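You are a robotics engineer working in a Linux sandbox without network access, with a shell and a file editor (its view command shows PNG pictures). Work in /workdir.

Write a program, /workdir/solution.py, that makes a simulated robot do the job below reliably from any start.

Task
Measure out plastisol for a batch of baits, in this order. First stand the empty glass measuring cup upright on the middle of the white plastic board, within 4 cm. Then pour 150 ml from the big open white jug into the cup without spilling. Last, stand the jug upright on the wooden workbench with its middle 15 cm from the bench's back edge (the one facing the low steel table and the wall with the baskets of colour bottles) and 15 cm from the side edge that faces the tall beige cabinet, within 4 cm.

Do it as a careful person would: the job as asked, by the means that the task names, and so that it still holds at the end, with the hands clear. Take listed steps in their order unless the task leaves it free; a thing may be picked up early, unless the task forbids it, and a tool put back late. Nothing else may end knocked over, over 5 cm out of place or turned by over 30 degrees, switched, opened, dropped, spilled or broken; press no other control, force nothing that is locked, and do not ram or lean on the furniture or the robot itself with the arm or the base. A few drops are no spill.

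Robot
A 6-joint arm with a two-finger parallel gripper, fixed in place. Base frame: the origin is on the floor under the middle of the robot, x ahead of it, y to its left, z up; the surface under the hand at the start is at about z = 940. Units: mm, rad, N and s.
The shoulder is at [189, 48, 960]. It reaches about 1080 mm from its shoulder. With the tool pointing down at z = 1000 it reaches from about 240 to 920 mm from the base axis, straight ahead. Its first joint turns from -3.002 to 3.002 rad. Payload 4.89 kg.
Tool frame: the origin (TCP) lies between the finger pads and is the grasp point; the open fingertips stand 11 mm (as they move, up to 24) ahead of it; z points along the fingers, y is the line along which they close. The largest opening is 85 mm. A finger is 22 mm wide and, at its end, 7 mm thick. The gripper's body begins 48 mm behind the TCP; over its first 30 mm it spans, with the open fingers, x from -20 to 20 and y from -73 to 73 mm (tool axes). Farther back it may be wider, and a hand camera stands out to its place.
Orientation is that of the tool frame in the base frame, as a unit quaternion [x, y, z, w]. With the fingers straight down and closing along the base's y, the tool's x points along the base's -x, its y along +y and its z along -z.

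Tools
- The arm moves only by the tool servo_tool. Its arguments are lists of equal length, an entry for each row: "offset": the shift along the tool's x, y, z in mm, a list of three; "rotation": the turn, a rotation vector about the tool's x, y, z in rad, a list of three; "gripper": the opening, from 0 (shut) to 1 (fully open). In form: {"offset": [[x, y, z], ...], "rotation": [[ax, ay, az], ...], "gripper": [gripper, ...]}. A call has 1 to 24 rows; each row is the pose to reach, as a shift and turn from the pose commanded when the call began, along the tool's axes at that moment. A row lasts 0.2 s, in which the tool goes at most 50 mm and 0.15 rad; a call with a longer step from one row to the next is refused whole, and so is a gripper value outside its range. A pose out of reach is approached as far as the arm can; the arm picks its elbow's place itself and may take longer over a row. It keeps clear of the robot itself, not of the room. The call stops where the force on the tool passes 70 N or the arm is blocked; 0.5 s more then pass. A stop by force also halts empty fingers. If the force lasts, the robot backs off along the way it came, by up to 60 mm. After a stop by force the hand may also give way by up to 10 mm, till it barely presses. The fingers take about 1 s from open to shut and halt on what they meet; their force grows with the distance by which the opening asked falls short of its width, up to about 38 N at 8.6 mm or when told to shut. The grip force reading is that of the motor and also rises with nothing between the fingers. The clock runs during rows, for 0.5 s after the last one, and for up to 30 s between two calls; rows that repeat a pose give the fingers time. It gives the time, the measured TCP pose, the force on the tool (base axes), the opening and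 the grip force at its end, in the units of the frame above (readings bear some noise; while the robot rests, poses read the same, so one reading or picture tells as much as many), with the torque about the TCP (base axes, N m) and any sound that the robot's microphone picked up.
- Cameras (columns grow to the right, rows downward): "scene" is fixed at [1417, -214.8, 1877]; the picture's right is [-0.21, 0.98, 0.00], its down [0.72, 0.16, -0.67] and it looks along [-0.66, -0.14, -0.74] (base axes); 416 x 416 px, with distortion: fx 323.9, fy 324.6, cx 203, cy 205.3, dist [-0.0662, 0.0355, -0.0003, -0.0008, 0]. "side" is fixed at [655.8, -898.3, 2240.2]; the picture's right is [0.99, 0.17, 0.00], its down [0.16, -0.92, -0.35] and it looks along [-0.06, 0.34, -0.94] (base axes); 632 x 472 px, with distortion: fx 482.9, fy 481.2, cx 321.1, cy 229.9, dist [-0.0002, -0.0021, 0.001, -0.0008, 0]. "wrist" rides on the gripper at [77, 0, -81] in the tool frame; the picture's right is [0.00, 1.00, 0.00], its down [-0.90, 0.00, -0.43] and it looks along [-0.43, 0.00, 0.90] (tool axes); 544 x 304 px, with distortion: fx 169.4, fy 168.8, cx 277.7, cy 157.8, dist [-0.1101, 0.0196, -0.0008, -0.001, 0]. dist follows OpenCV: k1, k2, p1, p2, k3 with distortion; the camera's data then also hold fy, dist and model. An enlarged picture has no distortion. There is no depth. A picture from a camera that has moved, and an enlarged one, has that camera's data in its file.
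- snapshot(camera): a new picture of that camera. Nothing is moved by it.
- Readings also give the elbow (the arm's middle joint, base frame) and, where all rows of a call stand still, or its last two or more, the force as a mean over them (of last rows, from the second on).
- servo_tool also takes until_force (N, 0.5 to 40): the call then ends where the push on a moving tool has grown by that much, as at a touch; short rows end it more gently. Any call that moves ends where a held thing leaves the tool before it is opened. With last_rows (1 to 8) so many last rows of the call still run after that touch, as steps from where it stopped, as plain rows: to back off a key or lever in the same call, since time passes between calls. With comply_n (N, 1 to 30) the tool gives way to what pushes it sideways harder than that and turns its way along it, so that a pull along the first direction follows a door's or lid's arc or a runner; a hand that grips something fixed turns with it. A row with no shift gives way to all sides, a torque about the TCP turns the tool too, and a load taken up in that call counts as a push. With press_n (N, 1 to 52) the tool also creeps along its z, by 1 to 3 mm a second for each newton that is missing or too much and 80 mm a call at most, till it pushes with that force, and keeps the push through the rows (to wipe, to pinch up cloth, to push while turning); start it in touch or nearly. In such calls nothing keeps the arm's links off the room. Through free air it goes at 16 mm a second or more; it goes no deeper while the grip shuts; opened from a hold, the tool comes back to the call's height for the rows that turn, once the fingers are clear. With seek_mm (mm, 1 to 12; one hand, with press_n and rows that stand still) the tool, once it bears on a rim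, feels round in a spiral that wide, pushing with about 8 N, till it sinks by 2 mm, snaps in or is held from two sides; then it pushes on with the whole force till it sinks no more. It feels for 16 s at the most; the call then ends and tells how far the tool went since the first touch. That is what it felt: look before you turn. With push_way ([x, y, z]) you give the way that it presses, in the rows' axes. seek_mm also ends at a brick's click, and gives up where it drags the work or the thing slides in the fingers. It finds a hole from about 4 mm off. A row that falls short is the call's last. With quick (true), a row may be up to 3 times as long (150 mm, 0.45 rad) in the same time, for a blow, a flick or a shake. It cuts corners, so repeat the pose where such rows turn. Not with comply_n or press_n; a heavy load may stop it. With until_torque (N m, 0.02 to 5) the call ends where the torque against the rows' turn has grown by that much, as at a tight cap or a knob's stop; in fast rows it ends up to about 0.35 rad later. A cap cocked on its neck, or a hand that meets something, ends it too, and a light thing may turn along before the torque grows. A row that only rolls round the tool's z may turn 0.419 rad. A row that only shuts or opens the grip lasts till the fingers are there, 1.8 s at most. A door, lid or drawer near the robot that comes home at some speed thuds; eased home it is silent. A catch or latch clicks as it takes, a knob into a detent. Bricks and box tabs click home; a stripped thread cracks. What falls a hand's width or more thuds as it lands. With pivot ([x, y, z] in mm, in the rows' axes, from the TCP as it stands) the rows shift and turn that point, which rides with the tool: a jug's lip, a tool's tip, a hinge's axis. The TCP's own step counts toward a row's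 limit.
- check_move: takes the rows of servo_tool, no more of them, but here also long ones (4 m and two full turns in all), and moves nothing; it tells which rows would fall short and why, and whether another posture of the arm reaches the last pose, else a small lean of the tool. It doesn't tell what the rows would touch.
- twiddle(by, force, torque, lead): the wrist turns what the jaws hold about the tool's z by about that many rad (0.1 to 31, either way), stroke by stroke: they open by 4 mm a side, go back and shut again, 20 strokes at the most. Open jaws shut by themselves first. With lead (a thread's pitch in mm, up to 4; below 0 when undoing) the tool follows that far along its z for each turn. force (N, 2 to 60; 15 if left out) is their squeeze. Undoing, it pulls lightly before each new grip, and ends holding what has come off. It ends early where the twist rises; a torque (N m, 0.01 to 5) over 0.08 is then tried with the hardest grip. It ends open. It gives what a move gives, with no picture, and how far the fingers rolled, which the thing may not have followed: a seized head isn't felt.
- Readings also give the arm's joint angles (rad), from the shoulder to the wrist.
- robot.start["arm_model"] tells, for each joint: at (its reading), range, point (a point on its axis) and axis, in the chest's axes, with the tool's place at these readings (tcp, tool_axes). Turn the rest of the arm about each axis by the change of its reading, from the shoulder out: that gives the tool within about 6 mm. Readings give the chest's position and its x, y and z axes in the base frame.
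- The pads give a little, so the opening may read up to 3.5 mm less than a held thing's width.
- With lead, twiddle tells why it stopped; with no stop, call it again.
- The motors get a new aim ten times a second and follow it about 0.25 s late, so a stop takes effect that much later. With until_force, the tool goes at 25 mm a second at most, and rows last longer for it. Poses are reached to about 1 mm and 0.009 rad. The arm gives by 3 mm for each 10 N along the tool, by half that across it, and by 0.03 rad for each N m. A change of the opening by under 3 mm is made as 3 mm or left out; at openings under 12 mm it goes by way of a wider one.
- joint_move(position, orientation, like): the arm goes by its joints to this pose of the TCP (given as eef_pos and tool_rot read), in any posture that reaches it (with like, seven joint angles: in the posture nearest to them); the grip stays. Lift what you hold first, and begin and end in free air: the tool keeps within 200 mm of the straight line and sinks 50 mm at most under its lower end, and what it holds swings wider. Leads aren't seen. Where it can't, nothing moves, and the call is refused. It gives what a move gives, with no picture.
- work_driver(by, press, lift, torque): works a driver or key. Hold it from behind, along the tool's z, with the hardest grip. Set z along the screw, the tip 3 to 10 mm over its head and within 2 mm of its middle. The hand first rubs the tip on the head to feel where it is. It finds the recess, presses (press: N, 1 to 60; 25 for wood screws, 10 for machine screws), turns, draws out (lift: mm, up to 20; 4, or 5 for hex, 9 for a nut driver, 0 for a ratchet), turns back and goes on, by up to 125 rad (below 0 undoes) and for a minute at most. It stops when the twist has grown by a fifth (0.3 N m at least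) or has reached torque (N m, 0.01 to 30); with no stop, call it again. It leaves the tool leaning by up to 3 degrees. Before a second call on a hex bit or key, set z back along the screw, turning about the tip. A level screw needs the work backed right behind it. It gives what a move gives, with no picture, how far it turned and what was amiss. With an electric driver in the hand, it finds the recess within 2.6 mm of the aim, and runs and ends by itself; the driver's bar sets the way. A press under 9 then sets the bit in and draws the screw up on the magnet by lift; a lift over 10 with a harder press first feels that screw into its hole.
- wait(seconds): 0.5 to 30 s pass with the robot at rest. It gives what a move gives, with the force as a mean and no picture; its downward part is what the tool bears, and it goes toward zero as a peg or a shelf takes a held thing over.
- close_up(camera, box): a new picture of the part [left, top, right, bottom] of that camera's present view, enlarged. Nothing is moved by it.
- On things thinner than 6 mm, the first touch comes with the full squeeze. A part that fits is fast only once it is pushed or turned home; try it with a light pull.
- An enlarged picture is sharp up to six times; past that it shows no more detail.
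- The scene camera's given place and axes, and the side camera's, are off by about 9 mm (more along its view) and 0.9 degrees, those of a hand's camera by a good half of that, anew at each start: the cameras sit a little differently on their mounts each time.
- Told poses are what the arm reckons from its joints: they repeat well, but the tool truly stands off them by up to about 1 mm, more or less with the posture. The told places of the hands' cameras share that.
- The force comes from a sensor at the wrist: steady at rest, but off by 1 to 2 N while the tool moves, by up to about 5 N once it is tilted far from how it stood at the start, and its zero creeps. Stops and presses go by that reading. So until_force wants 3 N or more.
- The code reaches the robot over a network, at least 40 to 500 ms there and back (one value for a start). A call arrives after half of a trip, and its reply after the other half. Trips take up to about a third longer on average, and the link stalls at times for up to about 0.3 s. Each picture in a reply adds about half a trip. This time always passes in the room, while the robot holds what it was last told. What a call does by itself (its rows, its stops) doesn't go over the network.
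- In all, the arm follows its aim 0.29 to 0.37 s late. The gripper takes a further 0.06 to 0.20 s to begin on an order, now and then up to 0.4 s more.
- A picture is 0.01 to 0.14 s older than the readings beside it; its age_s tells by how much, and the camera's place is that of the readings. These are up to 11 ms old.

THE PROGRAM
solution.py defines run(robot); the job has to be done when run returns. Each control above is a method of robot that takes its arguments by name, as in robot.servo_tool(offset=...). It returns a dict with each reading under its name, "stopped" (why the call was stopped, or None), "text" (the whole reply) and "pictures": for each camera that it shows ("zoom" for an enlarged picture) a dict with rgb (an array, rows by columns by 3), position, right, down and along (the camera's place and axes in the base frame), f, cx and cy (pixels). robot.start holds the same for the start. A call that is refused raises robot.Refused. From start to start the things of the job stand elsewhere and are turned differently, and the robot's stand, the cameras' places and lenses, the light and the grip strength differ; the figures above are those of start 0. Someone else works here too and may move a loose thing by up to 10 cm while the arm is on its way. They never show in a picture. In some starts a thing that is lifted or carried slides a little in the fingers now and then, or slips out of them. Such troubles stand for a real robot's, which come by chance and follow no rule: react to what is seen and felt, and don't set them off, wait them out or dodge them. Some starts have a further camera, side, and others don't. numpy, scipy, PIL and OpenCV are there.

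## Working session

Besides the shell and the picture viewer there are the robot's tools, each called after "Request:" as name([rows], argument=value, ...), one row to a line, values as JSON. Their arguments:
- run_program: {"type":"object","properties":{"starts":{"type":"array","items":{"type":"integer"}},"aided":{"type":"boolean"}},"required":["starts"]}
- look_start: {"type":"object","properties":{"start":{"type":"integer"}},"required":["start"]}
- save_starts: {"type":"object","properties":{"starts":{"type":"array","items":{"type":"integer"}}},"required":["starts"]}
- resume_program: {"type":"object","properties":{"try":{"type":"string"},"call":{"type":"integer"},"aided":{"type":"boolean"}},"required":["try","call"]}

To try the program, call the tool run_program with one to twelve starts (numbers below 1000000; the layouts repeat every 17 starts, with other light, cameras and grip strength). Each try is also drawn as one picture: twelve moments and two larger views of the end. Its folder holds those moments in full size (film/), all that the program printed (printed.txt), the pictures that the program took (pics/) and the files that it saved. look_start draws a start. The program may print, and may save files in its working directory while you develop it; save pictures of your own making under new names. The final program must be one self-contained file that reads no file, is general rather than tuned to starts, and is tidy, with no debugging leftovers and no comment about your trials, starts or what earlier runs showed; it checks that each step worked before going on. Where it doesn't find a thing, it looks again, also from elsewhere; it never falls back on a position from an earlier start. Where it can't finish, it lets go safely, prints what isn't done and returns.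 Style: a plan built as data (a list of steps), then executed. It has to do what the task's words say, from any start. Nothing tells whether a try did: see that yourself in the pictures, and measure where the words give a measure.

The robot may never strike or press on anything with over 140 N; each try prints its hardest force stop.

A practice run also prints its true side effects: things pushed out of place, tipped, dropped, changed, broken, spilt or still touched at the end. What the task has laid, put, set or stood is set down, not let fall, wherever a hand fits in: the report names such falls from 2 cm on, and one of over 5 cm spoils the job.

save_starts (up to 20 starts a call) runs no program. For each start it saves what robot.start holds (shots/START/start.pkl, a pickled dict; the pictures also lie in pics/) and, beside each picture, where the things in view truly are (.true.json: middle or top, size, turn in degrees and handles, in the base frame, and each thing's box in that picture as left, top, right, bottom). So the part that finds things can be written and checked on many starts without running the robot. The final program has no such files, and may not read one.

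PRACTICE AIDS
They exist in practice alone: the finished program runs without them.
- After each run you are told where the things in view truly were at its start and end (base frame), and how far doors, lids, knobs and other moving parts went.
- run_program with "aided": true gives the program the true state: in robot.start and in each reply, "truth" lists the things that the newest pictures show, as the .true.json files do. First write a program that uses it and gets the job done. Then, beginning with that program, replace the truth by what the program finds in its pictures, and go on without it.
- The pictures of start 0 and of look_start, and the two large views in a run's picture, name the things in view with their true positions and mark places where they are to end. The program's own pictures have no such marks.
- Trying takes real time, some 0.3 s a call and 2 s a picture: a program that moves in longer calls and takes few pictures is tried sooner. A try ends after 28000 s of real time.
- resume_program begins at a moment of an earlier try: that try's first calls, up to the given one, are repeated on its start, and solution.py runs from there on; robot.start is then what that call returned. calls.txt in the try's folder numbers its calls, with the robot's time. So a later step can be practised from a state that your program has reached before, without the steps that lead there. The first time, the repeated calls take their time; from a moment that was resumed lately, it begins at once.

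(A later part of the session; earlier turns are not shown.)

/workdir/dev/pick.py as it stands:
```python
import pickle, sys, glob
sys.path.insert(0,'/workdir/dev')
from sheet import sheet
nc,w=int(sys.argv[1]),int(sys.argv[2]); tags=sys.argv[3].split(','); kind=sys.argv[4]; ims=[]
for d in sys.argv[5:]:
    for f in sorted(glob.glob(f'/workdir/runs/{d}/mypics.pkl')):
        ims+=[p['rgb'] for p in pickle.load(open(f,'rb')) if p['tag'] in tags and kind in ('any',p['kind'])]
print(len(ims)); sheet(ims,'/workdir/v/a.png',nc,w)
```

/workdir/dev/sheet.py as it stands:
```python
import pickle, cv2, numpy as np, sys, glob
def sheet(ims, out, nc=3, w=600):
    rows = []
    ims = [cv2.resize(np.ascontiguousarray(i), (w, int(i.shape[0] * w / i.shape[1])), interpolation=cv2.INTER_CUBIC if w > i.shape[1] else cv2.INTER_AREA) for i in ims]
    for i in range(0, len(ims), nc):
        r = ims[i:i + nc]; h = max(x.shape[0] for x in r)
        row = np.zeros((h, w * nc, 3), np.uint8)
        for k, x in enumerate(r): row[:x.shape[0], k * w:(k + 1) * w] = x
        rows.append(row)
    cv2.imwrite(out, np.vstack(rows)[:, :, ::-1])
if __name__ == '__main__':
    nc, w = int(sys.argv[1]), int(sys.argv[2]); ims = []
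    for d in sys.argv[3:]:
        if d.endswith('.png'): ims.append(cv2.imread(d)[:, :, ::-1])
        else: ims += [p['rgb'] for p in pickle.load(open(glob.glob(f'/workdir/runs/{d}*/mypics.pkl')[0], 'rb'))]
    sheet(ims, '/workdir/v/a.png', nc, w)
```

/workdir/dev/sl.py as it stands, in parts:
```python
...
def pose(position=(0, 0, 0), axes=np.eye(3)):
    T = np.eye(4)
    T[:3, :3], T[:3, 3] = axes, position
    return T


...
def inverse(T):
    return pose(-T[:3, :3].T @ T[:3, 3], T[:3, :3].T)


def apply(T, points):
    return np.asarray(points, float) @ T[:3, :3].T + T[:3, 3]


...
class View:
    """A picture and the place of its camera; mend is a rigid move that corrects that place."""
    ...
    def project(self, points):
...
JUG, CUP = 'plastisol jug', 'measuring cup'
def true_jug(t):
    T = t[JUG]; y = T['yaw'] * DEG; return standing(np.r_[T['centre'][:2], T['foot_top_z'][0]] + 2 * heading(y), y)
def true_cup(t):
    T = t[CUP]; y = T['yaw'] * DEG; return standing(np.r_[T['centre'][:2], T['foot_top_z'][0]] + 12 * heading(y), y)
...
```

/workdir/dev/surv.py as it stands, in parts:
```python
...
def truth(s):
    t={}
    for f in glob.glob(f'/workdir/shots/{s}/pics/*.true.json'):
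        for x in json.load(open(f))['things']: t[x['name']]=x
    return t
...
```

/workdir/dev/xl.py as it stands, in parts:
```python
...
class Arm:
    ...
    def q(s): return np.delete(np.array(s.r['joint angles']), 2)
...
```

Request:
run_program(starts=[21,23,25,26,32,27,29,31], aided=true)

```text
start 21: the program ran to its end; ended at 173 s after 126 calls; force stops 0; side effects: none; picture: runs/039_start21/film.png
truly, at the start (base frame, mm): measuring cup middle [370.0, -500.0, 998.0], turned 0.0 degrees; white board top [780.0, -372.0, 950.0], turned 0.0 degrees; plastisol jug middle [364.0, -325.0, 1084.0], turned -77.0 degrees; workbench top top [770.0, -630.0, 940.0], turned 0.0 degrees
truly, at the end (base frame, mm): measuring cup middle [796.0, -371.0, 1009.0], turned -161.0 degrees; white board top [780.0, -372.0, 950.0], turned 0.0 degrees; plastisol jug middle [433.0, -399.0, 1084.0], turned -165.0 degrees; workbench top top [770.0, -630.0, 940.0], turned 0.0 degrees
cup 50 [ 5. -3.  1.]
hold 108 -15 [-33.   0. 110.] [ 1.  0. 16.]; hold 111 15 [-72.  -0.  80.] [ 3.  1. 16.]; sag 4; hold 115 20 [-83.   1.  75.] [-2. -0. 17.]; sag 10; 
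W 5.3 az 105 cam 11 cupyaw -161 grip 23
hold 117 20 [-84.  -1.  75.] [-3.  0. 18.]; sag 10; | 105.8: 0(0) | 106.5: 9(21) 2(23) | 107.5: -1(22) | 108.7: 1(24) | 109.6: 2(29) | 110.2: -2(26) | 111.8: -1(22) | 112.7: 25(97) 19(120) 15(136) 
hold 150 20 [-83.  -2.  75.] [-3.  0. 17.]; sag 10; hold 155 21 [-85.   2.  73.] [-3.  1. 17.]; sag 10; hold 159 21 [-84.   1.  74.] [-4. -0. 18.]; sag 10; jug 170 [1. 0. 0.]

start 23: the program ran to its end; ended at 190 s after 122 calls; force stops 0; side effects: none; picture: runs/039_start23/film.png
truly, at the start (base frame, mm): measuring cup middle [320.0, -500.0, 998.0], turned 0.0 degrees; white board top [730.0, -372.0, 950.0], turned 0.0 degrees; plastisol jug middle [407.0, -336.0, 1084.0], turned 3.0 degrees; workbench top top [720.0, -630.0, 940.0], turned 0.0 degrees
truly, at the end (base frame, mm): measuring cup middle [734.0, -357.0, 1009.0], turned -98.0 degrees; white board top [730.0, -372.0, 950.0], turned 0.0 degrees; plastisol jug middle [382.0, -399.0, 1084.0], turned -165.0 degrees; workbench top top [720.0, -630.0, 940.0], turned 0.0 degrees
cup 49 [2. 3. 1.]
hold 110 -15 [-31.   1. 110.] [ 2. -0. 16.]; hold 114 21 [-83.  -1.  77.] [-2.  0. 21.]; sag 10; hold 118 21 [-84.  -0.  77.] [-2.  0. 20.]; sag 10; 
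W 5.7 az 165 cam -105 cupyaw -98 grip 23
hold 120 21 [-85.   0.  77.] [-3.  0. 20.]; sag 10; | 104.8: 0(0) | 105.9: 0(0) | 106.4: 0(0) | 108.0: 0(0) | 108.6: 0(0) | 110.0: 0(0) | 110.4: 0(0) | 112.2: 18(65) 14(86) 8(99) | 112.5: 7(130) | 113.9: 5(153) 
hold 164 22 [-85.   2.  76.] [-2.  0. 20.]; sag 10; hold 170 22 [-85.   1.  76.] [-3.  1. 20.]; sag 10; hold 173 25 [-92.  -1.  73.] [-7.  1. 23.]; sag 14; jug 187 [0. 0. 0.]

start 25: the program ran to its end; ended at 136 s after 80 calls; force stops 0; side effects: jug was dropped, not set down; picture: runs/039_start25/film.png
truly, at the start (base frame, mm): measuring cup middle [370.0, -500.0, 998.0], turned 0.0 degrees; white board top [780.0, -372.0, 950.0], turned 0.0 degrees; plastisol jug middle [474.0, -336.0, 1084.0], turned 12.0 degrees; workbench top top [770.0, -630.0, 940.0], turned 0.0 degrees
truly, at the end (base frame, mm): measuring cup middle [792.0, -361.0, 1009.0], turned -127.0 degrees; white board top [780.0, -372.0, 950.0], turned 0.0 degrees; plastisol jug middle [659.0, -302.0, 1095.0], turned -154.0 degrees; workbench top top [770.0, -630.0, 940.0], turned 0.0 degrees; plastic board middle [780.0, -372.0, 945.0], turned 0.0 degrees; lime stonefly middle [610.0, -645.0, 948.0]
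cup 51 [5. 1. 1.]
RETRY 110 the jug did not come up with the hand
hold 134 -9 [-53.   0.  89.] [-11.  -0.  -1.]; RETRY 136 stopped in row 7: the held thing left the tool; the commanded pose is now the measured one
LACE)); find_jug(job); print('jug', round(job.hand.time), (job.jug[:3, 3] - apply(job.bench, JUG_PLACE)).round())
    ~~~~~^^^^^^^^^^^
  File "solution.py", line 869, in retry
    try: return f(job)
                ~^^^^^
  File "solution.py", line 751, in fetch_jug
    hand.sweep(*way)
    ~~~~~~~~~~^^^^^^
  File "solution.py", line 345, in sweep
    self.follow(rows)
    ~~~~~~~~~~~^^^^^^
  File "solution.py", line 327, in follow
    raise Trouble(stop or "a pose was out of reach")
<run_path>.Trouble: stopped in row 7: the held thing left the tool; the commanded pose is now the measured one

start 26: the program ran to its end; ended at 126 s after 97 calls; force stops 0; side effects: none; picture: runs/039_start26/film.png
truly, at the start (base frame, mm): measuring cup middle [270.0, -450.0, 998.0], turned 0.0 degrees; white board top [680.0, -322.0, 950.0], turned 0.0 degrees; plastisol jug middle [370.0, -281.0, 1084.0], turned 165.0 degrees; workbench top top [670.0, -580.0, 940.0], turned 0.0 degrees; black stonefly middle [289.0, -656.0, 947.0], turned 50.0 degrees; brown stonefly middle [342.0, -650.0, 947.0], turned 170.0 degrees; brown stonefly middle [384.0, -658.0, 947.0], turned 150.0 degrees
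truly, at the end (base frame, mm): measuring cup middle [683.0, -308.0, 1009.0], turned -84.0 degrees; white board top [680.0, -322.0, 950.0], turned 0.0 degrees; plastisol jug middle [334.0, -347.0, 1084.0], turned -134.0 degrees; workbench top top [670.0, -580.0, 940.0], turned 0.0 degrees
cup 45 [4. 2. 1.]
hold 66 -13 [-35.   0. 107.] [ 1.  1. 15.]; hold 70 15 [-71.  -1.  79.] [ 4. -1. 15.]; sag 4; hold 72 23 [-87.   0.  72.] [-3.  0. 18.]; sag 11; 
W 5.2 az 180 cam -91 cupyaw -84 grip 33
hold 75 25 [-92.   1.  69.] [-7. -0. 18.]; sag 13; | 105.6: 0(0) | 106.8: 0(0) | 107.3: 0(0) | 108.9: 0(0) | 109.4: 0(0) | 110.4: 0(0) | 112.0: 34(81) 20(109) 17(131) 9(143) 
hold 103 24 [-92.   0.  69.] [-7. -0. 17.]; sag 13; hold 108 25 [-92.   1.  68.] [-7. -0. 18.]; sag 14; hold 112 24 [-93.   1.  69.] [-8.  0. 17.]; sag 14; jug 124 [3. 2. 0.]

start 32: the program ran to its end; ended at 184 s after 136 calls; force stops 0; side effects: none; picture: runs/039_start32/film.png
truly, at the start (base frame, mm): measuring cup middle [370.0, -500.0, 998.0], turned 0.0 degrees; white board top [780.0, -372.0, 950.0], turned 0.0 degrees; plastisol jug middle [424.0, -345.0, 1084.0], turned 83.0 degrees; workbench top top [770.0, -630.0, 940.0], turned 0.0 degrees
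truly, at the end (base frame, mm): measuring cup middle [783.0, -357.0, 1009.0], turned -93.0 degrees; white board top [780.0, -372.0, 950.0], turned 0.0 degrees; plastisol jug middle [430.0, -398.0, 1084.0], turned -166.0 degrees; workbench top top [770.0, -630.0, 940.0], turned 0.0 degrees
cup 47 [2. 3. 1.]
RETRY 63 stopped in row 4: the held thing left the tool; the commanded pose is now the measured one
hold 119 -15 [-33.   0. 110.] [ 0. -0. 16.]; hold 122 18 [-76.  -0.  77.] [ 2.  0. 16.]; sag 6; hold 125 18 [-78.  -1.  77.] [ 1. -0. 17.]; sag 7; 
W 7.2 az 170 cam -102 cupyaw -93 grip 25
hold 128 18 [-77.   1.  78.] [ 1.  0. 17.]; sag 6; | 101.6: 0(0) | 102.4: 0(0) | 103.6: 0(0) | 104.7: 0(0) | 105.5: 0(0) | 106.9: 0(0) | 107.3: 0(0) | 108.8: 26(61) 18(82) 15(100) 14(117) 12(131) 11(144) 
hold 160 19 [-78.   2.  77.] [ 1.  1. 17.]; sag 7; hold 165 19 [-78.   1.  77.] [ 1. -0. 17.]; sag 7; hold 169 18 [-79.   0.  77.] [ 0.  0. 17.]; sag 7; jug 181 [-2.  2.  0.]

start 27: the program ran to its end; ended at 129 s after 101 calls; force stops 0; side effects: jug tipped; jug is still touched; picture: runs/039_start27/film.png
truly, at the start (base frame, mm): measuring cup middle [370.0, -500.0, 998.0], turned 0.0 degrees; white board top [780.0, -372.0, 950.0], turned 0.0 degrees; plastisol jug middle [461.0, -325.0, 1084.0], turned 4.0 degrees; workbench top top [770.0, -630.0, 940.0], turned 0.0 degrees
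truly, at the end (base frame, mm): measuring cup middle [370.0, -500.0, 998.0], turned 0.0 degrees; white board top [780.0, -372.0, 950.0], turned 0.0 degrees; plastisol jug middle [526.0, -490.0, 1171.0], turned 58.0 degrees; workbench top top [770.0, -630.0, 940.0], turned 0.0 degrees; brown stonefly middle [442.0, -700.0, 947.0], turned 170.0 degrees; black stonefly middle [389.0, -706.0, 947.0], turned 50.0 degrees; brown stonefly middle [484.0, -708.0, 947.0], turned 150.0 degrees; black stonefly middle [401.0, -745.0, 947.0], turned 55.0 degrees; lime stonefly middle [610.0, -645.0, 948.0]; lime stonefly middle [607.0, -676.0, 948.0]; lime stonefly middle [607.0, -704.0, 948.0]; plum stonefly middle [544.0, -798.0, 947.0], turned 82.0 degrees; olive grub middle [708.0, -643.0, 949.0], turned 3.0 degrees; baking sheet middle [594.0, -780.0, 952.0], turned 2.0 degrees; olive grub middle [706.0, -662.0, 949.0], turned 2.0 degrees; jug cap middle [480.0, -881.0, 1012.0], turned 0.0 degrees
RETRY 15 the arm finds no way to carry the cup
RETRY 22 the arm finds no way to carry the cup
RETRY 27 the arm finds no way to carry the cup
cup 33 [-398. -128.  -10.]
hold 90 -15 [-32.   0. 111.] [ 1. -0. 17.]; hold 94 15 [-72.  -1.  81.] [ 4. -0. 17.]; sag 4; hold 96 20 [-82.   1.  77.] [-1. -1. 18.]; sag 8; 
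W 5.6 az 185 cam -83 cupyaw 0 grip 26
hold 98 19 [-81.   2.  76.] [-1.  0. 17.]; sag 8; | 104.6: 0(0) | 106.2: 0(0) | 106.6: 0(0) | 108.2: 0(0) | 108.8: 0(0) | 109.8: 0(0) | 110.8: 30(77) 19(106) 14(127) 9(141) 
hold 128 20 [-81.   2.  77.] [-1.  0. 19.]; sag 8; ne 877, in run
    retry(fetch_jug); pour(job); return_jug(job, apply(job.bench, JUG_PLACE)); find_jug(job); print('jug', round(job.hand.time), (job.jug[:3, 3] - apply(job.bench, JUG_PLACE)).round())
                                 ~~~~~~~~~~^^^^^^^^^^^^^^^^^^^^^^^^^^^^^^^^^^
  File "solution.py", line 776, in return_jug
    crossing, swing, place = plan_return(job, spot)
                             ~~~~~~~~~~~^^^^^^^^^^^
  File "solution.py", line 769, in plan_return
    raise Trouble("the arm finds no way to take the jug back")
<run_path>.Trouble: the arm finds no way to take the jug back

start 29: the program ran to its end; ended at 180 s after 118 calls; force stops 0; side effects: none; picture: runs/039_start29/film.png
truly, at the start (base frame, mm): measuring cup middle [270.0, -450.0, 998.0], turned 0.0 degrees; white board top [680.0, -322.0, 950.0], turned 0.0 degrees; plastisol jug middle [369.0, -292.0, 1084.0], turned -2.0 degrees; workbench top top [670.0, -580.0, 940.0], turned 0.0 degrees; black stonefly middle [289.0, -656.0, 947.0], turned 50.0 degrees; brown stonefly middle [342.0, -650.0, 947.0], turned 170.0 degrees; black stonefly middle [301.0, -695.0, 947.0], turned 55.0 degrees; brown stonefly middle [384.0, -658.0, 947.0], turned 150.0 degrees
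truly, at the end (base frame, mm): measuring cup middle [692.0, -310.0, 1009.0], turned -124.0 degrees; white board top [680.0, -322.0, 950.0], turned 0.0 degrees; plastisol jug middle [332.0, -350.0, 1084.0], turned -135.0 degrees; workbench top top [670.0, -580.0, 940.0], turned 0.0 degrees
cup 52 [5. 2. 1.]
hold 110 -15 [-32.  -0. 109.] [ 2.  0. 16.]; hold 114 17 [-74.  -1.  80.] [ 3. -0. 18.]; sag 6; hold 117 17 [-75.  -1.  80.] [ 2.  0. 19.]; sag 6; 
W 6.7 az 140 cam -130 cupyaw -124 grip 27
hold 119 17 [-75.  -2.  80.] [ 3.  0. 18.]; sag 6; | 103.1: 0(0) | 103.5: 0(0) | 104.9: 0(0) | 105.7: 0(0) | 106.6: 0(0) | 108.1: 0(0) | 108.4: 0(0) | 110.1: 30(79) 17(105) 10(121) 9(135) 
hold 154 18 [-75.  -1.  80.] [ 4. -1. 19.]; sag 6; hold 160 17 [-75.   0.  81.] [ 2.  0. 19.]; sag 6; hold 165 18 [-76.   0.  80.] [ 2.  0. 19.]; sag 6; jug 177 [ 1. -1.  0.]

start 31: the program ran to its end; ended at 203 s after 131 calls; force stops 0; side effects: none; picture: runs/039_start31/film.png
truly, at the start (base frame, mm): measuring cup middle [270.0, -500.0, 998.0], turned 0.0 degrees; white board top [680.0, -372.0, 950.0], turned 0.0 degrees; plastisol jug middle [261.0, -323.0, 1084.0], turned -10.0 degrees; workbench top top [670.0, -630.0, 940.0], turned 0.0 degrees; brown stonefly middle [342.0, -700.0, 947.0], turned 170.0 degrees
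truly, at the end (base frame, mm): measuring cup middle [667.0, -372.0, 1009.0], turned 17.0 degrees; white board top [680.0, -372.0, 950.0], turned 0.0 degrees; plastisol jug middle [338.0, -397.0, 1084.0], turned -149.0 degrees; workbench top top [670.0, -630.0, 940.0], turned 0.0 degrees
cup 50 [-2.  4.  1.]
RETRY 116 the jug did not come up with the hand
hold 140 -18 [-40.  -0.  99.] [-12.  -1.   4.]; hold 144 14 [-75.  -0.  66.] [-1. -0.  0.]; sag 6; hold 149 18 [-80.  -1.  63.] [-1.  0.  2.]; sag 8; 
W 5.5 az 105 cam 7 cupyaw 15 grip 26
hold 152 17 [-80.  -2.  63.] [-2. -0.  1.]; sag 8; | 105.0: 0(0) | 106.4: 10(26) 5(34) | 107.2: 7(60) | 108.0: 3(77) | 109.2: 8(102) | 110.3: 11(140) 
hold 178 18 [-80.  -2.  63.] [-1. -0.  1.]; sag 8; hold 184 21 [-85.   1.  60.] [-5.  0.  3.]; sag 10; hold 188 20 [-86.   1.  60.] [-5.  0.  3.]; sag 11; jug 200 [6. 2. 0.]
```

```bash
cd /workdir; cat > dev/an39.py <<'E'
import pickle,sys,glob,numpy as np
sys.path.insert(0,'/workdir/dev')
from sl import *
for s,t0,t1 in ((31,104,141),(25,104,112)):
    L=pickle.load(open(f'/workdir/runs/039_start{s}/log.pkl','rb'))
    for l in L:
        if l['time'] and t0<l['time']<t1 and l['name']!='joint_move':
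            j=l['truth'][JUG]; print(s,l['name'],l['time'],l['T'][:3,3].round(),l['opening'],j['centre'],j['tilt'],j['foot_top_z'],apply(inverse(l['T']),j['handles'][0]).round())
for f in sorted(glob.glob('/workdir/runs/039*/log.pkl')):
    L=pickle.load(open(f,'rb')); print(f[-15:-8],[l['truth'][JUG]['tilt'] for l in L if l['tag']=='pour' and l['name']=='servo_tool'])
E
python dev/an39.py; python dev/pick.py 4 420 'back,marks' any '039_*'
```

```text
31 wait 104.3 [ 429. -364. 1279.] 32.4 [394.0, -369.0, 1084.0] 0 [940.0, 1228.0] [ -0.  -0. 115.]
31 servo_tool 109.3 [ 446. -361. 1181.] 32.4 [394.0, -369.0, 1084.0] 0 [940.0, 1228.0] [ 0. -1. 15.]
31 servo_tool 111.1 [ 440. -362. 1180.] 32.7 [392.0, -369.0, 1084.0] 0 [940.0, 1228.0] [ 5. -0. 15.]
31 servo_tool 112.9 [ 439. -362. 1180.] 16.8 [391.0, -369.0, 1084.0] 0 [940.0, 1228.0] [ 4.  0. 15.]
31 servo_tool 114.8 [ 439. -362. 1218.] 17.1 [419.0, -365.0, 1091.0] 8 [938.0, 1244.0] [17. -0. 42.]
31 wait 116.0 [ 440. -362. 1218.] 16.8 [419.0, -365.0, 1091.0] 8 [938.0, 1244.0] [17. -0. 42.]
31 servo_tool 117.2 [ 439. -362. 1218.] 16.8 [418.0, -365.0, 1091.0] 7 [938.0, 1244.0] [17.  0. 42.]
31 servo_tool 118.8 [ 440. -362. 1218.] 38.7 [419.0, -360.0, 1091.0] 7 [936.0, 1245.0] [18. -8. 43.]
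31 servo_tool 121.1 [ 426. -364. 1297.] 38.4 [423.0, -359.0, 1089.0] 6 [937.0, 1242.0] [ 24.  -9. 126.]
31 servo_tool 125.9 [ 362. -359. 1312.] 31.5 [423.0, -359.0, 1089.0] 6 [937.0, 1242.0] [ 78. -11. 154.]
31 wait 128.8 [ 458. -352. 1276.] 31.5 [423.0, -359.0, 1089.0] 6 [937.0, 1242.0] [ -6.  -2. 100.]
31 servo_tool 133.8 [ 475. -349. 1178.] 31.5 [423.0, -359.0, 1089.0] 6 [937.0, 1242.0] [-6. -2. -0.]
31 servo_tool 135.6 [ 468. -350. 1177.] 31.5 [418.0, -360.0, 1089.0] 6 [937.0, 1241.0] [-3. -2.  1.]
31 servo_tool 137.4 [ 467. -350. 1177.] 17.1 [417.0, -361.0, 1089.0] 6 [938.0, 1241.0] [-4. -0.  1.]
31 servo_tool 139.3 [ 468. -350. 1214.] 16.8 [446.0, -354.0, 1110.0] 28 [946.0, 1273.0] [-12.  -1.   4.]
31 wait 140.5 [ 468. -350. 1214.] 16.8 [446.0, -354.0, 1110.0] 28 [946.0, 1273.0] [-12.  -1.   4.]
25 servo_tool 105.3 [ 533. -353. 1180.] 32.3 [487.0, -370.0, 1084.0] 0 [940.0, 1228.0] [ 5.  0. 15.]
25 servo_tool 107.1 [ 533. -353. 1180.] 16.8 [486.0, -370.0, 1084.0] 0 [940.0, 1228.0] [ 4. -0. 15.]
25 servo_tool 108.9 [ 533. -354. 1218.] 16.8 [519.0, -358.0, 1094.0] 12 [937.0, 1251.0] [18.  0. 36.]
25 wait 110.1 [ 533. -354. 1218.] 16.8 [519.0, -358.0, 1094.0] 12 [937.0, 1251.0] [18. -1. 36.]
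25 servo_tool 111.3 [ 533. -354. 1218.] 16.8 [519.0, -358.0, 1094.0] 12 [937.0, 1251.0] [17.  0. 36.]
start21 [105, 106, 107, 108, 109, 109, 111, 112, 105]
start23 [103, 104, 105, 107, 107, 108, 109, 111, 111, 112, 106]
start25 []
start26 [104, 105, 106, 108, 108, 109, 110, 104]
start27 [104, 105, 106, 107, 108, 109, 110, 104]
start29 [101, 102, 103, 104, 105, 106, 107, 108, 102]
start31 [105, 106, 107, 108, 109, 110, 104]
start32 [100, 101, 102, 103, 104, 105, 106, 107, 100]
7
```

View /workdir/v/a.png

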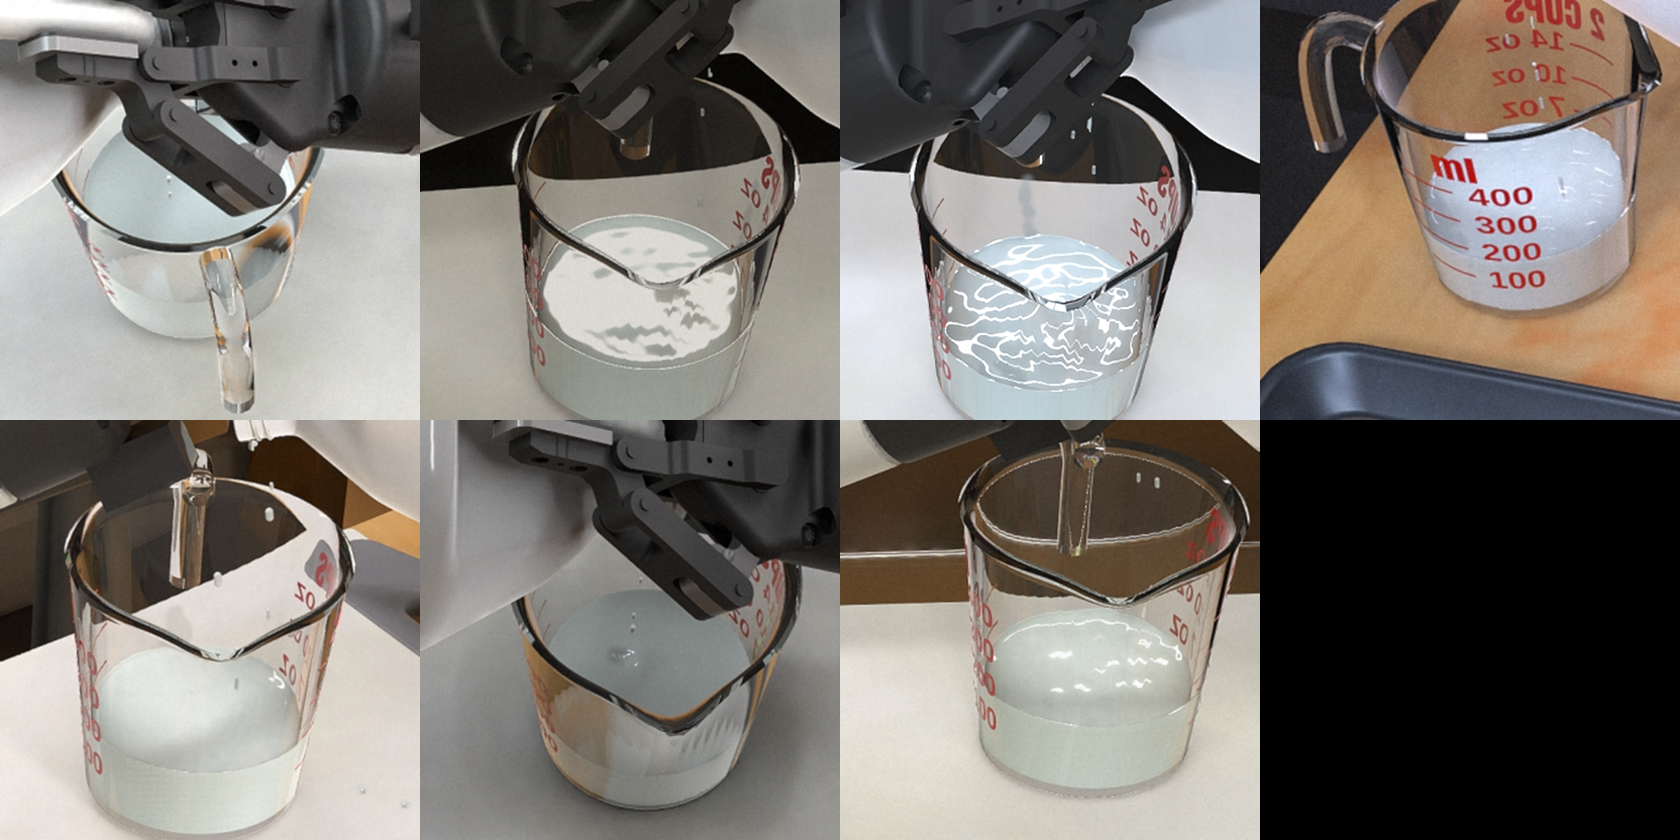

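```bash
cd /workdir; cat > dev/data.py <<'E'
import pickle, glob, sys
sys.path.insert(0,'/workdir/dev')
from sl import *
from sheet import sheet
def runs(*pats):
    for p in pats:
        for f in sorted(glob.glob(f'/workdir/runs/{p}*/mypics.pkl')): yield f.split('/')[-2].replace('_start','/'), pickle.load(open(f,'rb'))
def dots(im, px, col=(255,0,0), r=0):
    for u,v in np.reshape(px,(-1,2)): cv2.circle(im,(int(round(u)),int(round(v))),r,col,-1)
np.set_printoptions(suppress=True, precision=1, linewidth=200)
E
cd dev; python - <<'E'
from data import *
ims=[]
for n,P in runs('038','039'):
    e=[p for p in P if p['tag']=='empty']
    if not e: continue
    p=e[0]; c=true_cup(p['truth']); d=np.array(p['position'])-c[:3,3]
    print(n,p['rgb'].shape,round(p['f']),'dist',round(np.linalg.norm(d)),'elev',round(np.degrees(np.arcsin(d[2]/np.linalg.norm(d)))),'bear',round(np.degrees(np.arctan2(d[1],d[0]))),[q['truth'][JUG]['tilt'] for q in P if q['tag']=='pour'][-5:], [q['tag'] for q in P if q['tag']=='marks'])
    if n[:3]=='038': ims+=[p['rgb'],[q for q in P if q['tag']=='back'][0]['rgb']]
print([k for k in p if k not in('rgb','truth')])
sheet(ims,'../v/a.png',6,300)
import json
for n in range(20):
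    s=pickle.load(open(f'../shots/{n}/start.pkl','rb')); from surv import truth; b=np.array(truth(n)['white board']['top'])
    for k in ('scene','side'):
        if k in s['pictures']:
            p=s['pictures'][k]; d=np.array(p['position'])-b; print(k[:2],round(np.degrees(np.arcsin(d[2]/np.linalg.norm(d)))),round(np.degrees(np.arctan2(d[1],d[0]))),round(np.linalg.norm(d)/p['f'],1),end=' | ')
E
```

```text
038/20 (416, 416, 3) 2508 dist 1360 elev 50 bear -140 [107, 108, 109, 109, 110] []
038/22 (416, 416, 3) 2563 dist 1360 elev 38 bear -140 [107, 107, 108, 109, 109] []
038/23 (416, 416, 3) 3454 dist 1738 elev 44 bear -105 [107, 109, 109, 110, 110] []
038/24 (416, 416, 3) 2370 dist 1187 elev 48 bear 3 [107, 108, 108, 109, 110] []
038/25 (416, 416, 3) 2617 dist 1366 elev 33 bear -135 [102, 102, 103, 103, 104] []
038/28 (416, 416, 3) 2648 dist 1382 elev 40 bear -118 [108, 109, 110, 110, 111] []
038/30 (416, 416, 3) 2586 dist 1349 elev 47 bear -156 [105, 105, 106, 107, 107] []
038/32 (416, 416, 3) 2760 dist 1395 elev 33 bear -102 [104, 105, 106, 106, 107] []
039/21 (416, 416, 3) 2883 dist 1237 elev 64 bear 11 [109, 111, 112, 112, 112] []
039/23 (416, 416, 3) 4087 dist 1737 elev 44 bear -105 [111, 111, 111, 111, 112] []
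039/26 (416, 416, 3) 3212 dist 1378 elev 47 bear -91 [110, 110, 111, 111] []
039/27 (416, 416, 3) 3144 dist 1380 elev 41 bear -60 [110, 110, 110, 110] []
039/29 (416, 416, 3) 4052 dist 1721 elev 36 bear -130 [108, 108, 108, 108] []
039/31 (416, 416, 3) 2881 dist 1234 elev 59 bear 7 [106, 107, 108, 109, 110] []
039/32 (416, 416, 3) 3292 dist 1395 elev 33 bear -102 [107, 107, 107, 107, 107] []
['position', 'right', 'down', 'along', 'f', 'cx', 'cy', 'age_s', 'tag', 'cam', 'kind', 'T', 'time', 'opening']
sc 51 12 3.7 | si 68 -93 2.9 | sc 46 -141 4.0 | si 79 -175 3.7 | sc 36 -144 3.5 | si 77 158 2.8 | sc 53 -172 4.3 | si 79 88 2.9 | sc 40 -97 4.3 | si 70 173 2.8 | sc 39 -147 3.6 | si 75 -176 3.7 | sc 50 -117 4.2 | si 77 174 3.5 | sc 52 -23 3.4 | si 84 -49 3.8 | sc 46 -148 3.8 | si 72 175 3.4 | sc 37 -46 4.0 | si 71 171 2.5 | sc 45 -131 4.2 | si 71 173 3.6 | sc 48 -47 4.0 | si 77 -162 3.0 | sc 43 -84 4.0 | si 74 180 3.3 | sc 45 -139 4.1 | si 78 161 2.9 | sc 65 -3 4.1 | si 78 176 3.4 | sc 46 -85 4.0 | si 75 167 3.3 | sc 34 -119 3.6 | si 75 -171 3.2 | sc 53 -83 4.0 | si 82 -84 3.3 | sc 43 -135 3.6 | si 75 -173 3.5 | sc 45 41 3.4 | si 74 -178 3.8 | 
```

View /workdir/v/a.png

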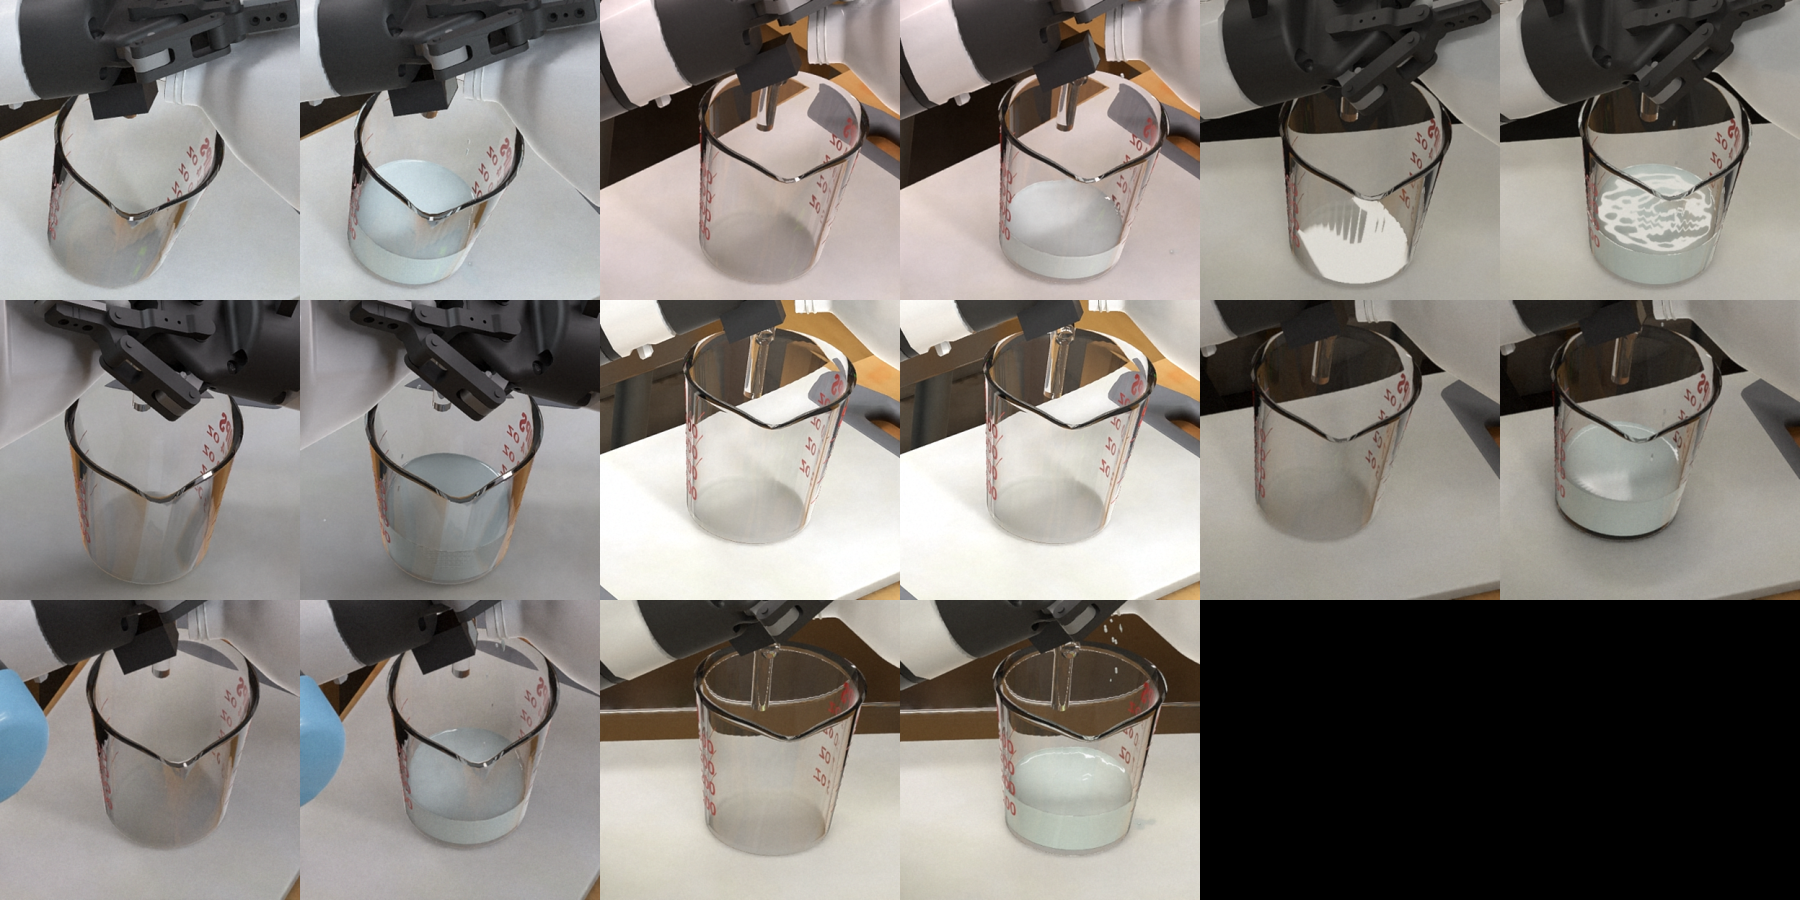

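```bash
cd /workdir/dev; python - <<'E'
from data import *
ims=[]
def ortho(v,c,half,n):
    g=np.linspace(-half,half,n); pts=apply(c,np.stack(np.broadcast_arrays(g[None,:],-g[:,None],0*g[:,None]),-1)); px=v.project(pts).astype(np.float32)
    return cv2.remap(v.rgb,px[...,0],px[...,1],cv2.INTER_LINEAR).astype(np.uint8)
for n,P in list(runs('038','039'))[::2]:
    for p in [p for p in P if p['tag']=='cup' and p['kind']=='close_up'][-2:]:
        ims.append(ortho(View(p),true_cup(p['truth'])@pose(114*Z),100,290))
sheet(ims,'../v/a.png',6,290)
ims=[]
for n,P in list(runs('038','039'))[::5]: ims+=[p['rgb'] for p in P if p['tag']=='survey']
sheet(ims,'../v/b.png',3,544)
E
```

```text
(no output)
```

View /workdir/v/a.png

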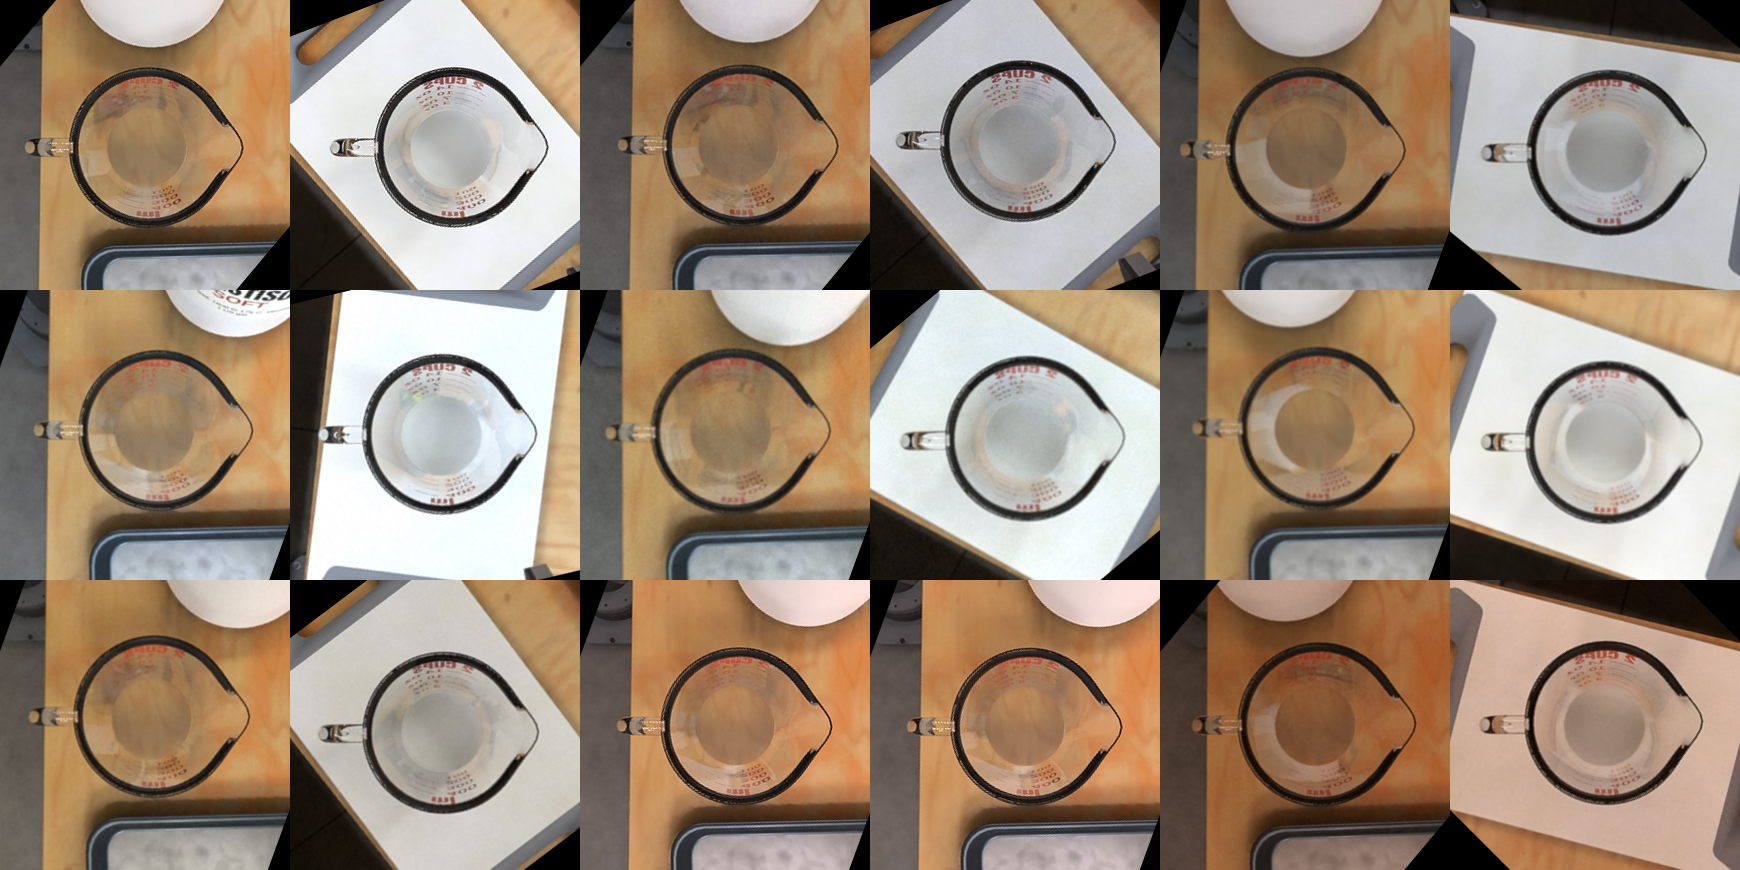

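View /workdir/v/b.png

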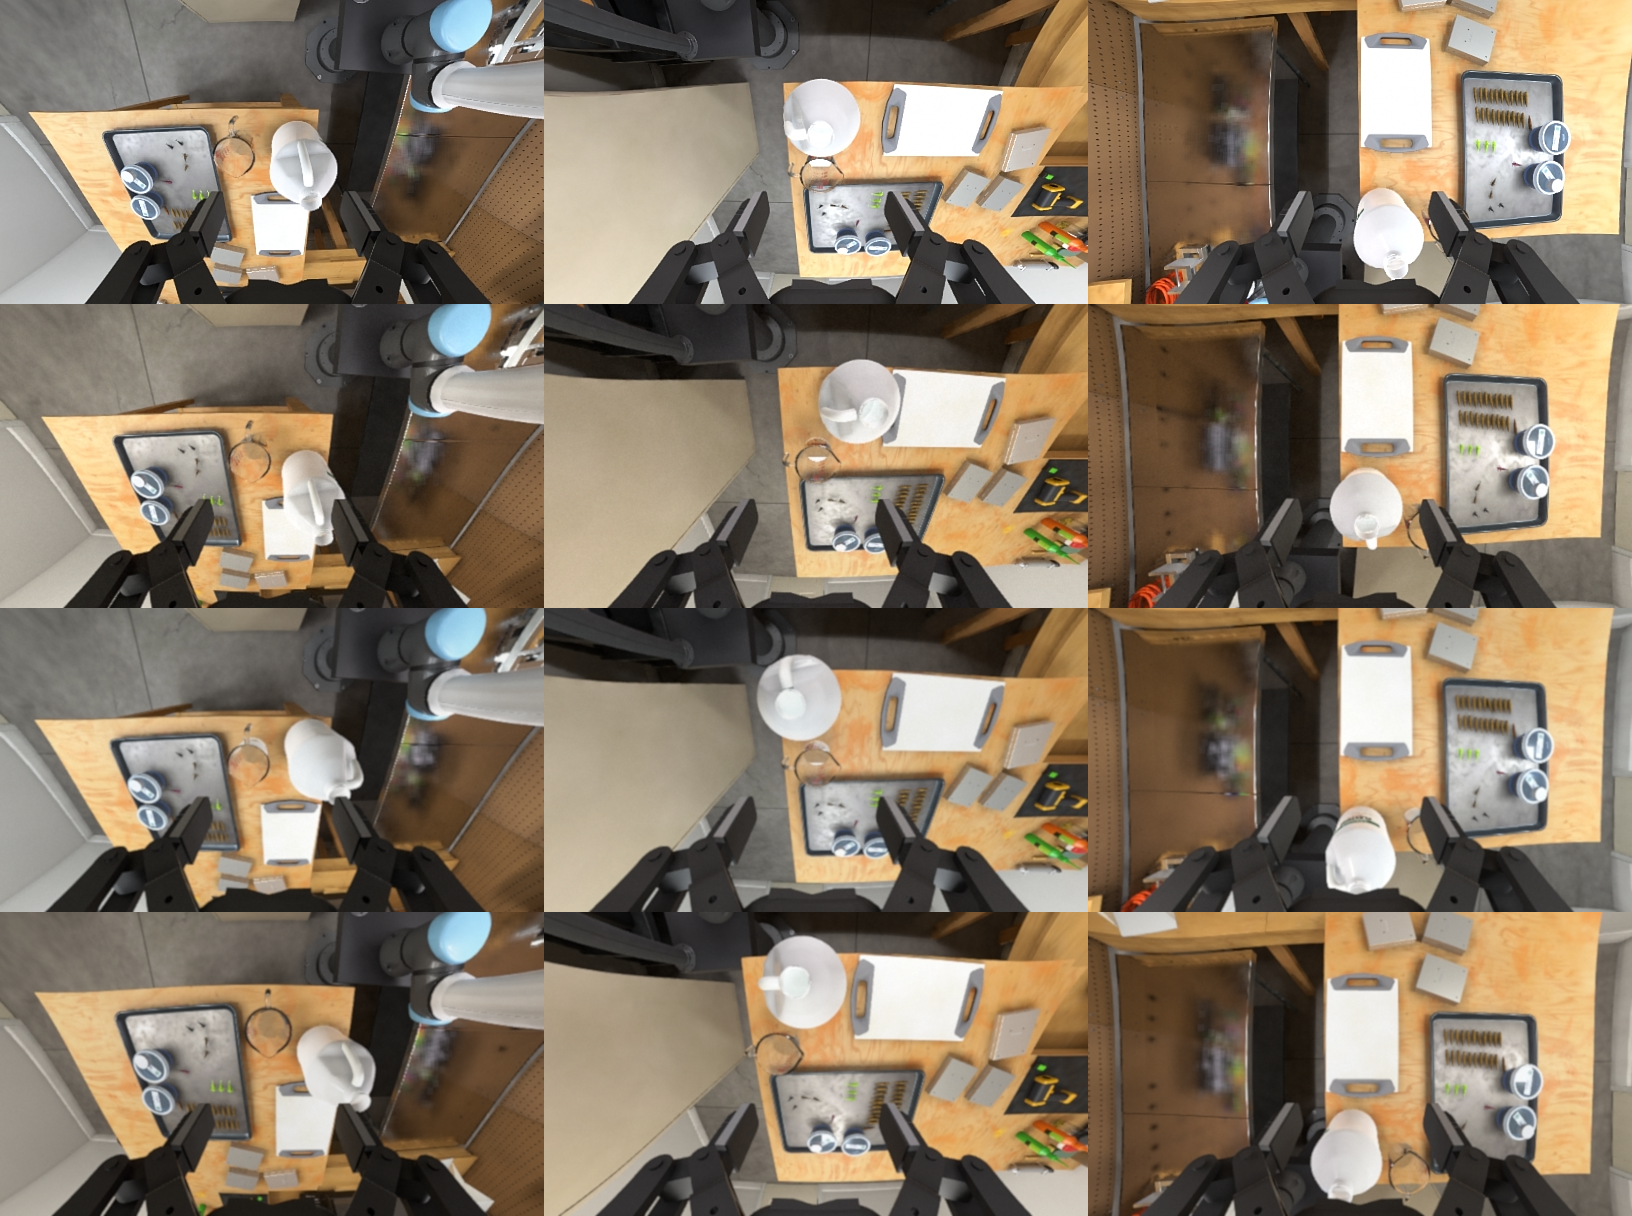

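```bash
cd /workdir/dev; cat >> data.py <<'E'
def ortho(v,c,half,n):
    g=np.linspace(-half,half,n); pts=apply(c,np.stack(np.broadcast_arrays(g[None,:],-g[:,None],0*g[:,None]),-1)); px=v.project(pts).astype(np.float32)
    return cv2.remap(v.rgb,px[...,0],px[...,1],cv2.INTER_LINEAR).astype(np.uint8)
E
python - <<'E'
from data import *
ims=[];im2=[];im3=[]
for n,P in list(runs('038','039'))[::2]:
    for p in [p for p in P if p['tag']=='jug' and p['kind']=='close_up'][-2:]:
        ims.append(ortho(View(p),true_jug(p['truth'])@pose(240*Z),85,200))
    p=[p for p in P if p['tag']=='near cup'][-1]; im2.append(ortho(View(p),true_cup(p['truth'])@pose(114*Z),110,200))
for n,P in list(runs('039')):
    for p in [p for p in P if p['tag']=='near jug'][:2]: im3.append(ortho(View(p),true_jug(p['truth'])@pose(250*Z),100,200))
sheet(ims+im2+im3,'../v/a.png',9,200)
E
```

```text
Traceback (most recent call last):
  File "<stdin>", line 6, in <module>
IndexError: list index out of range
```

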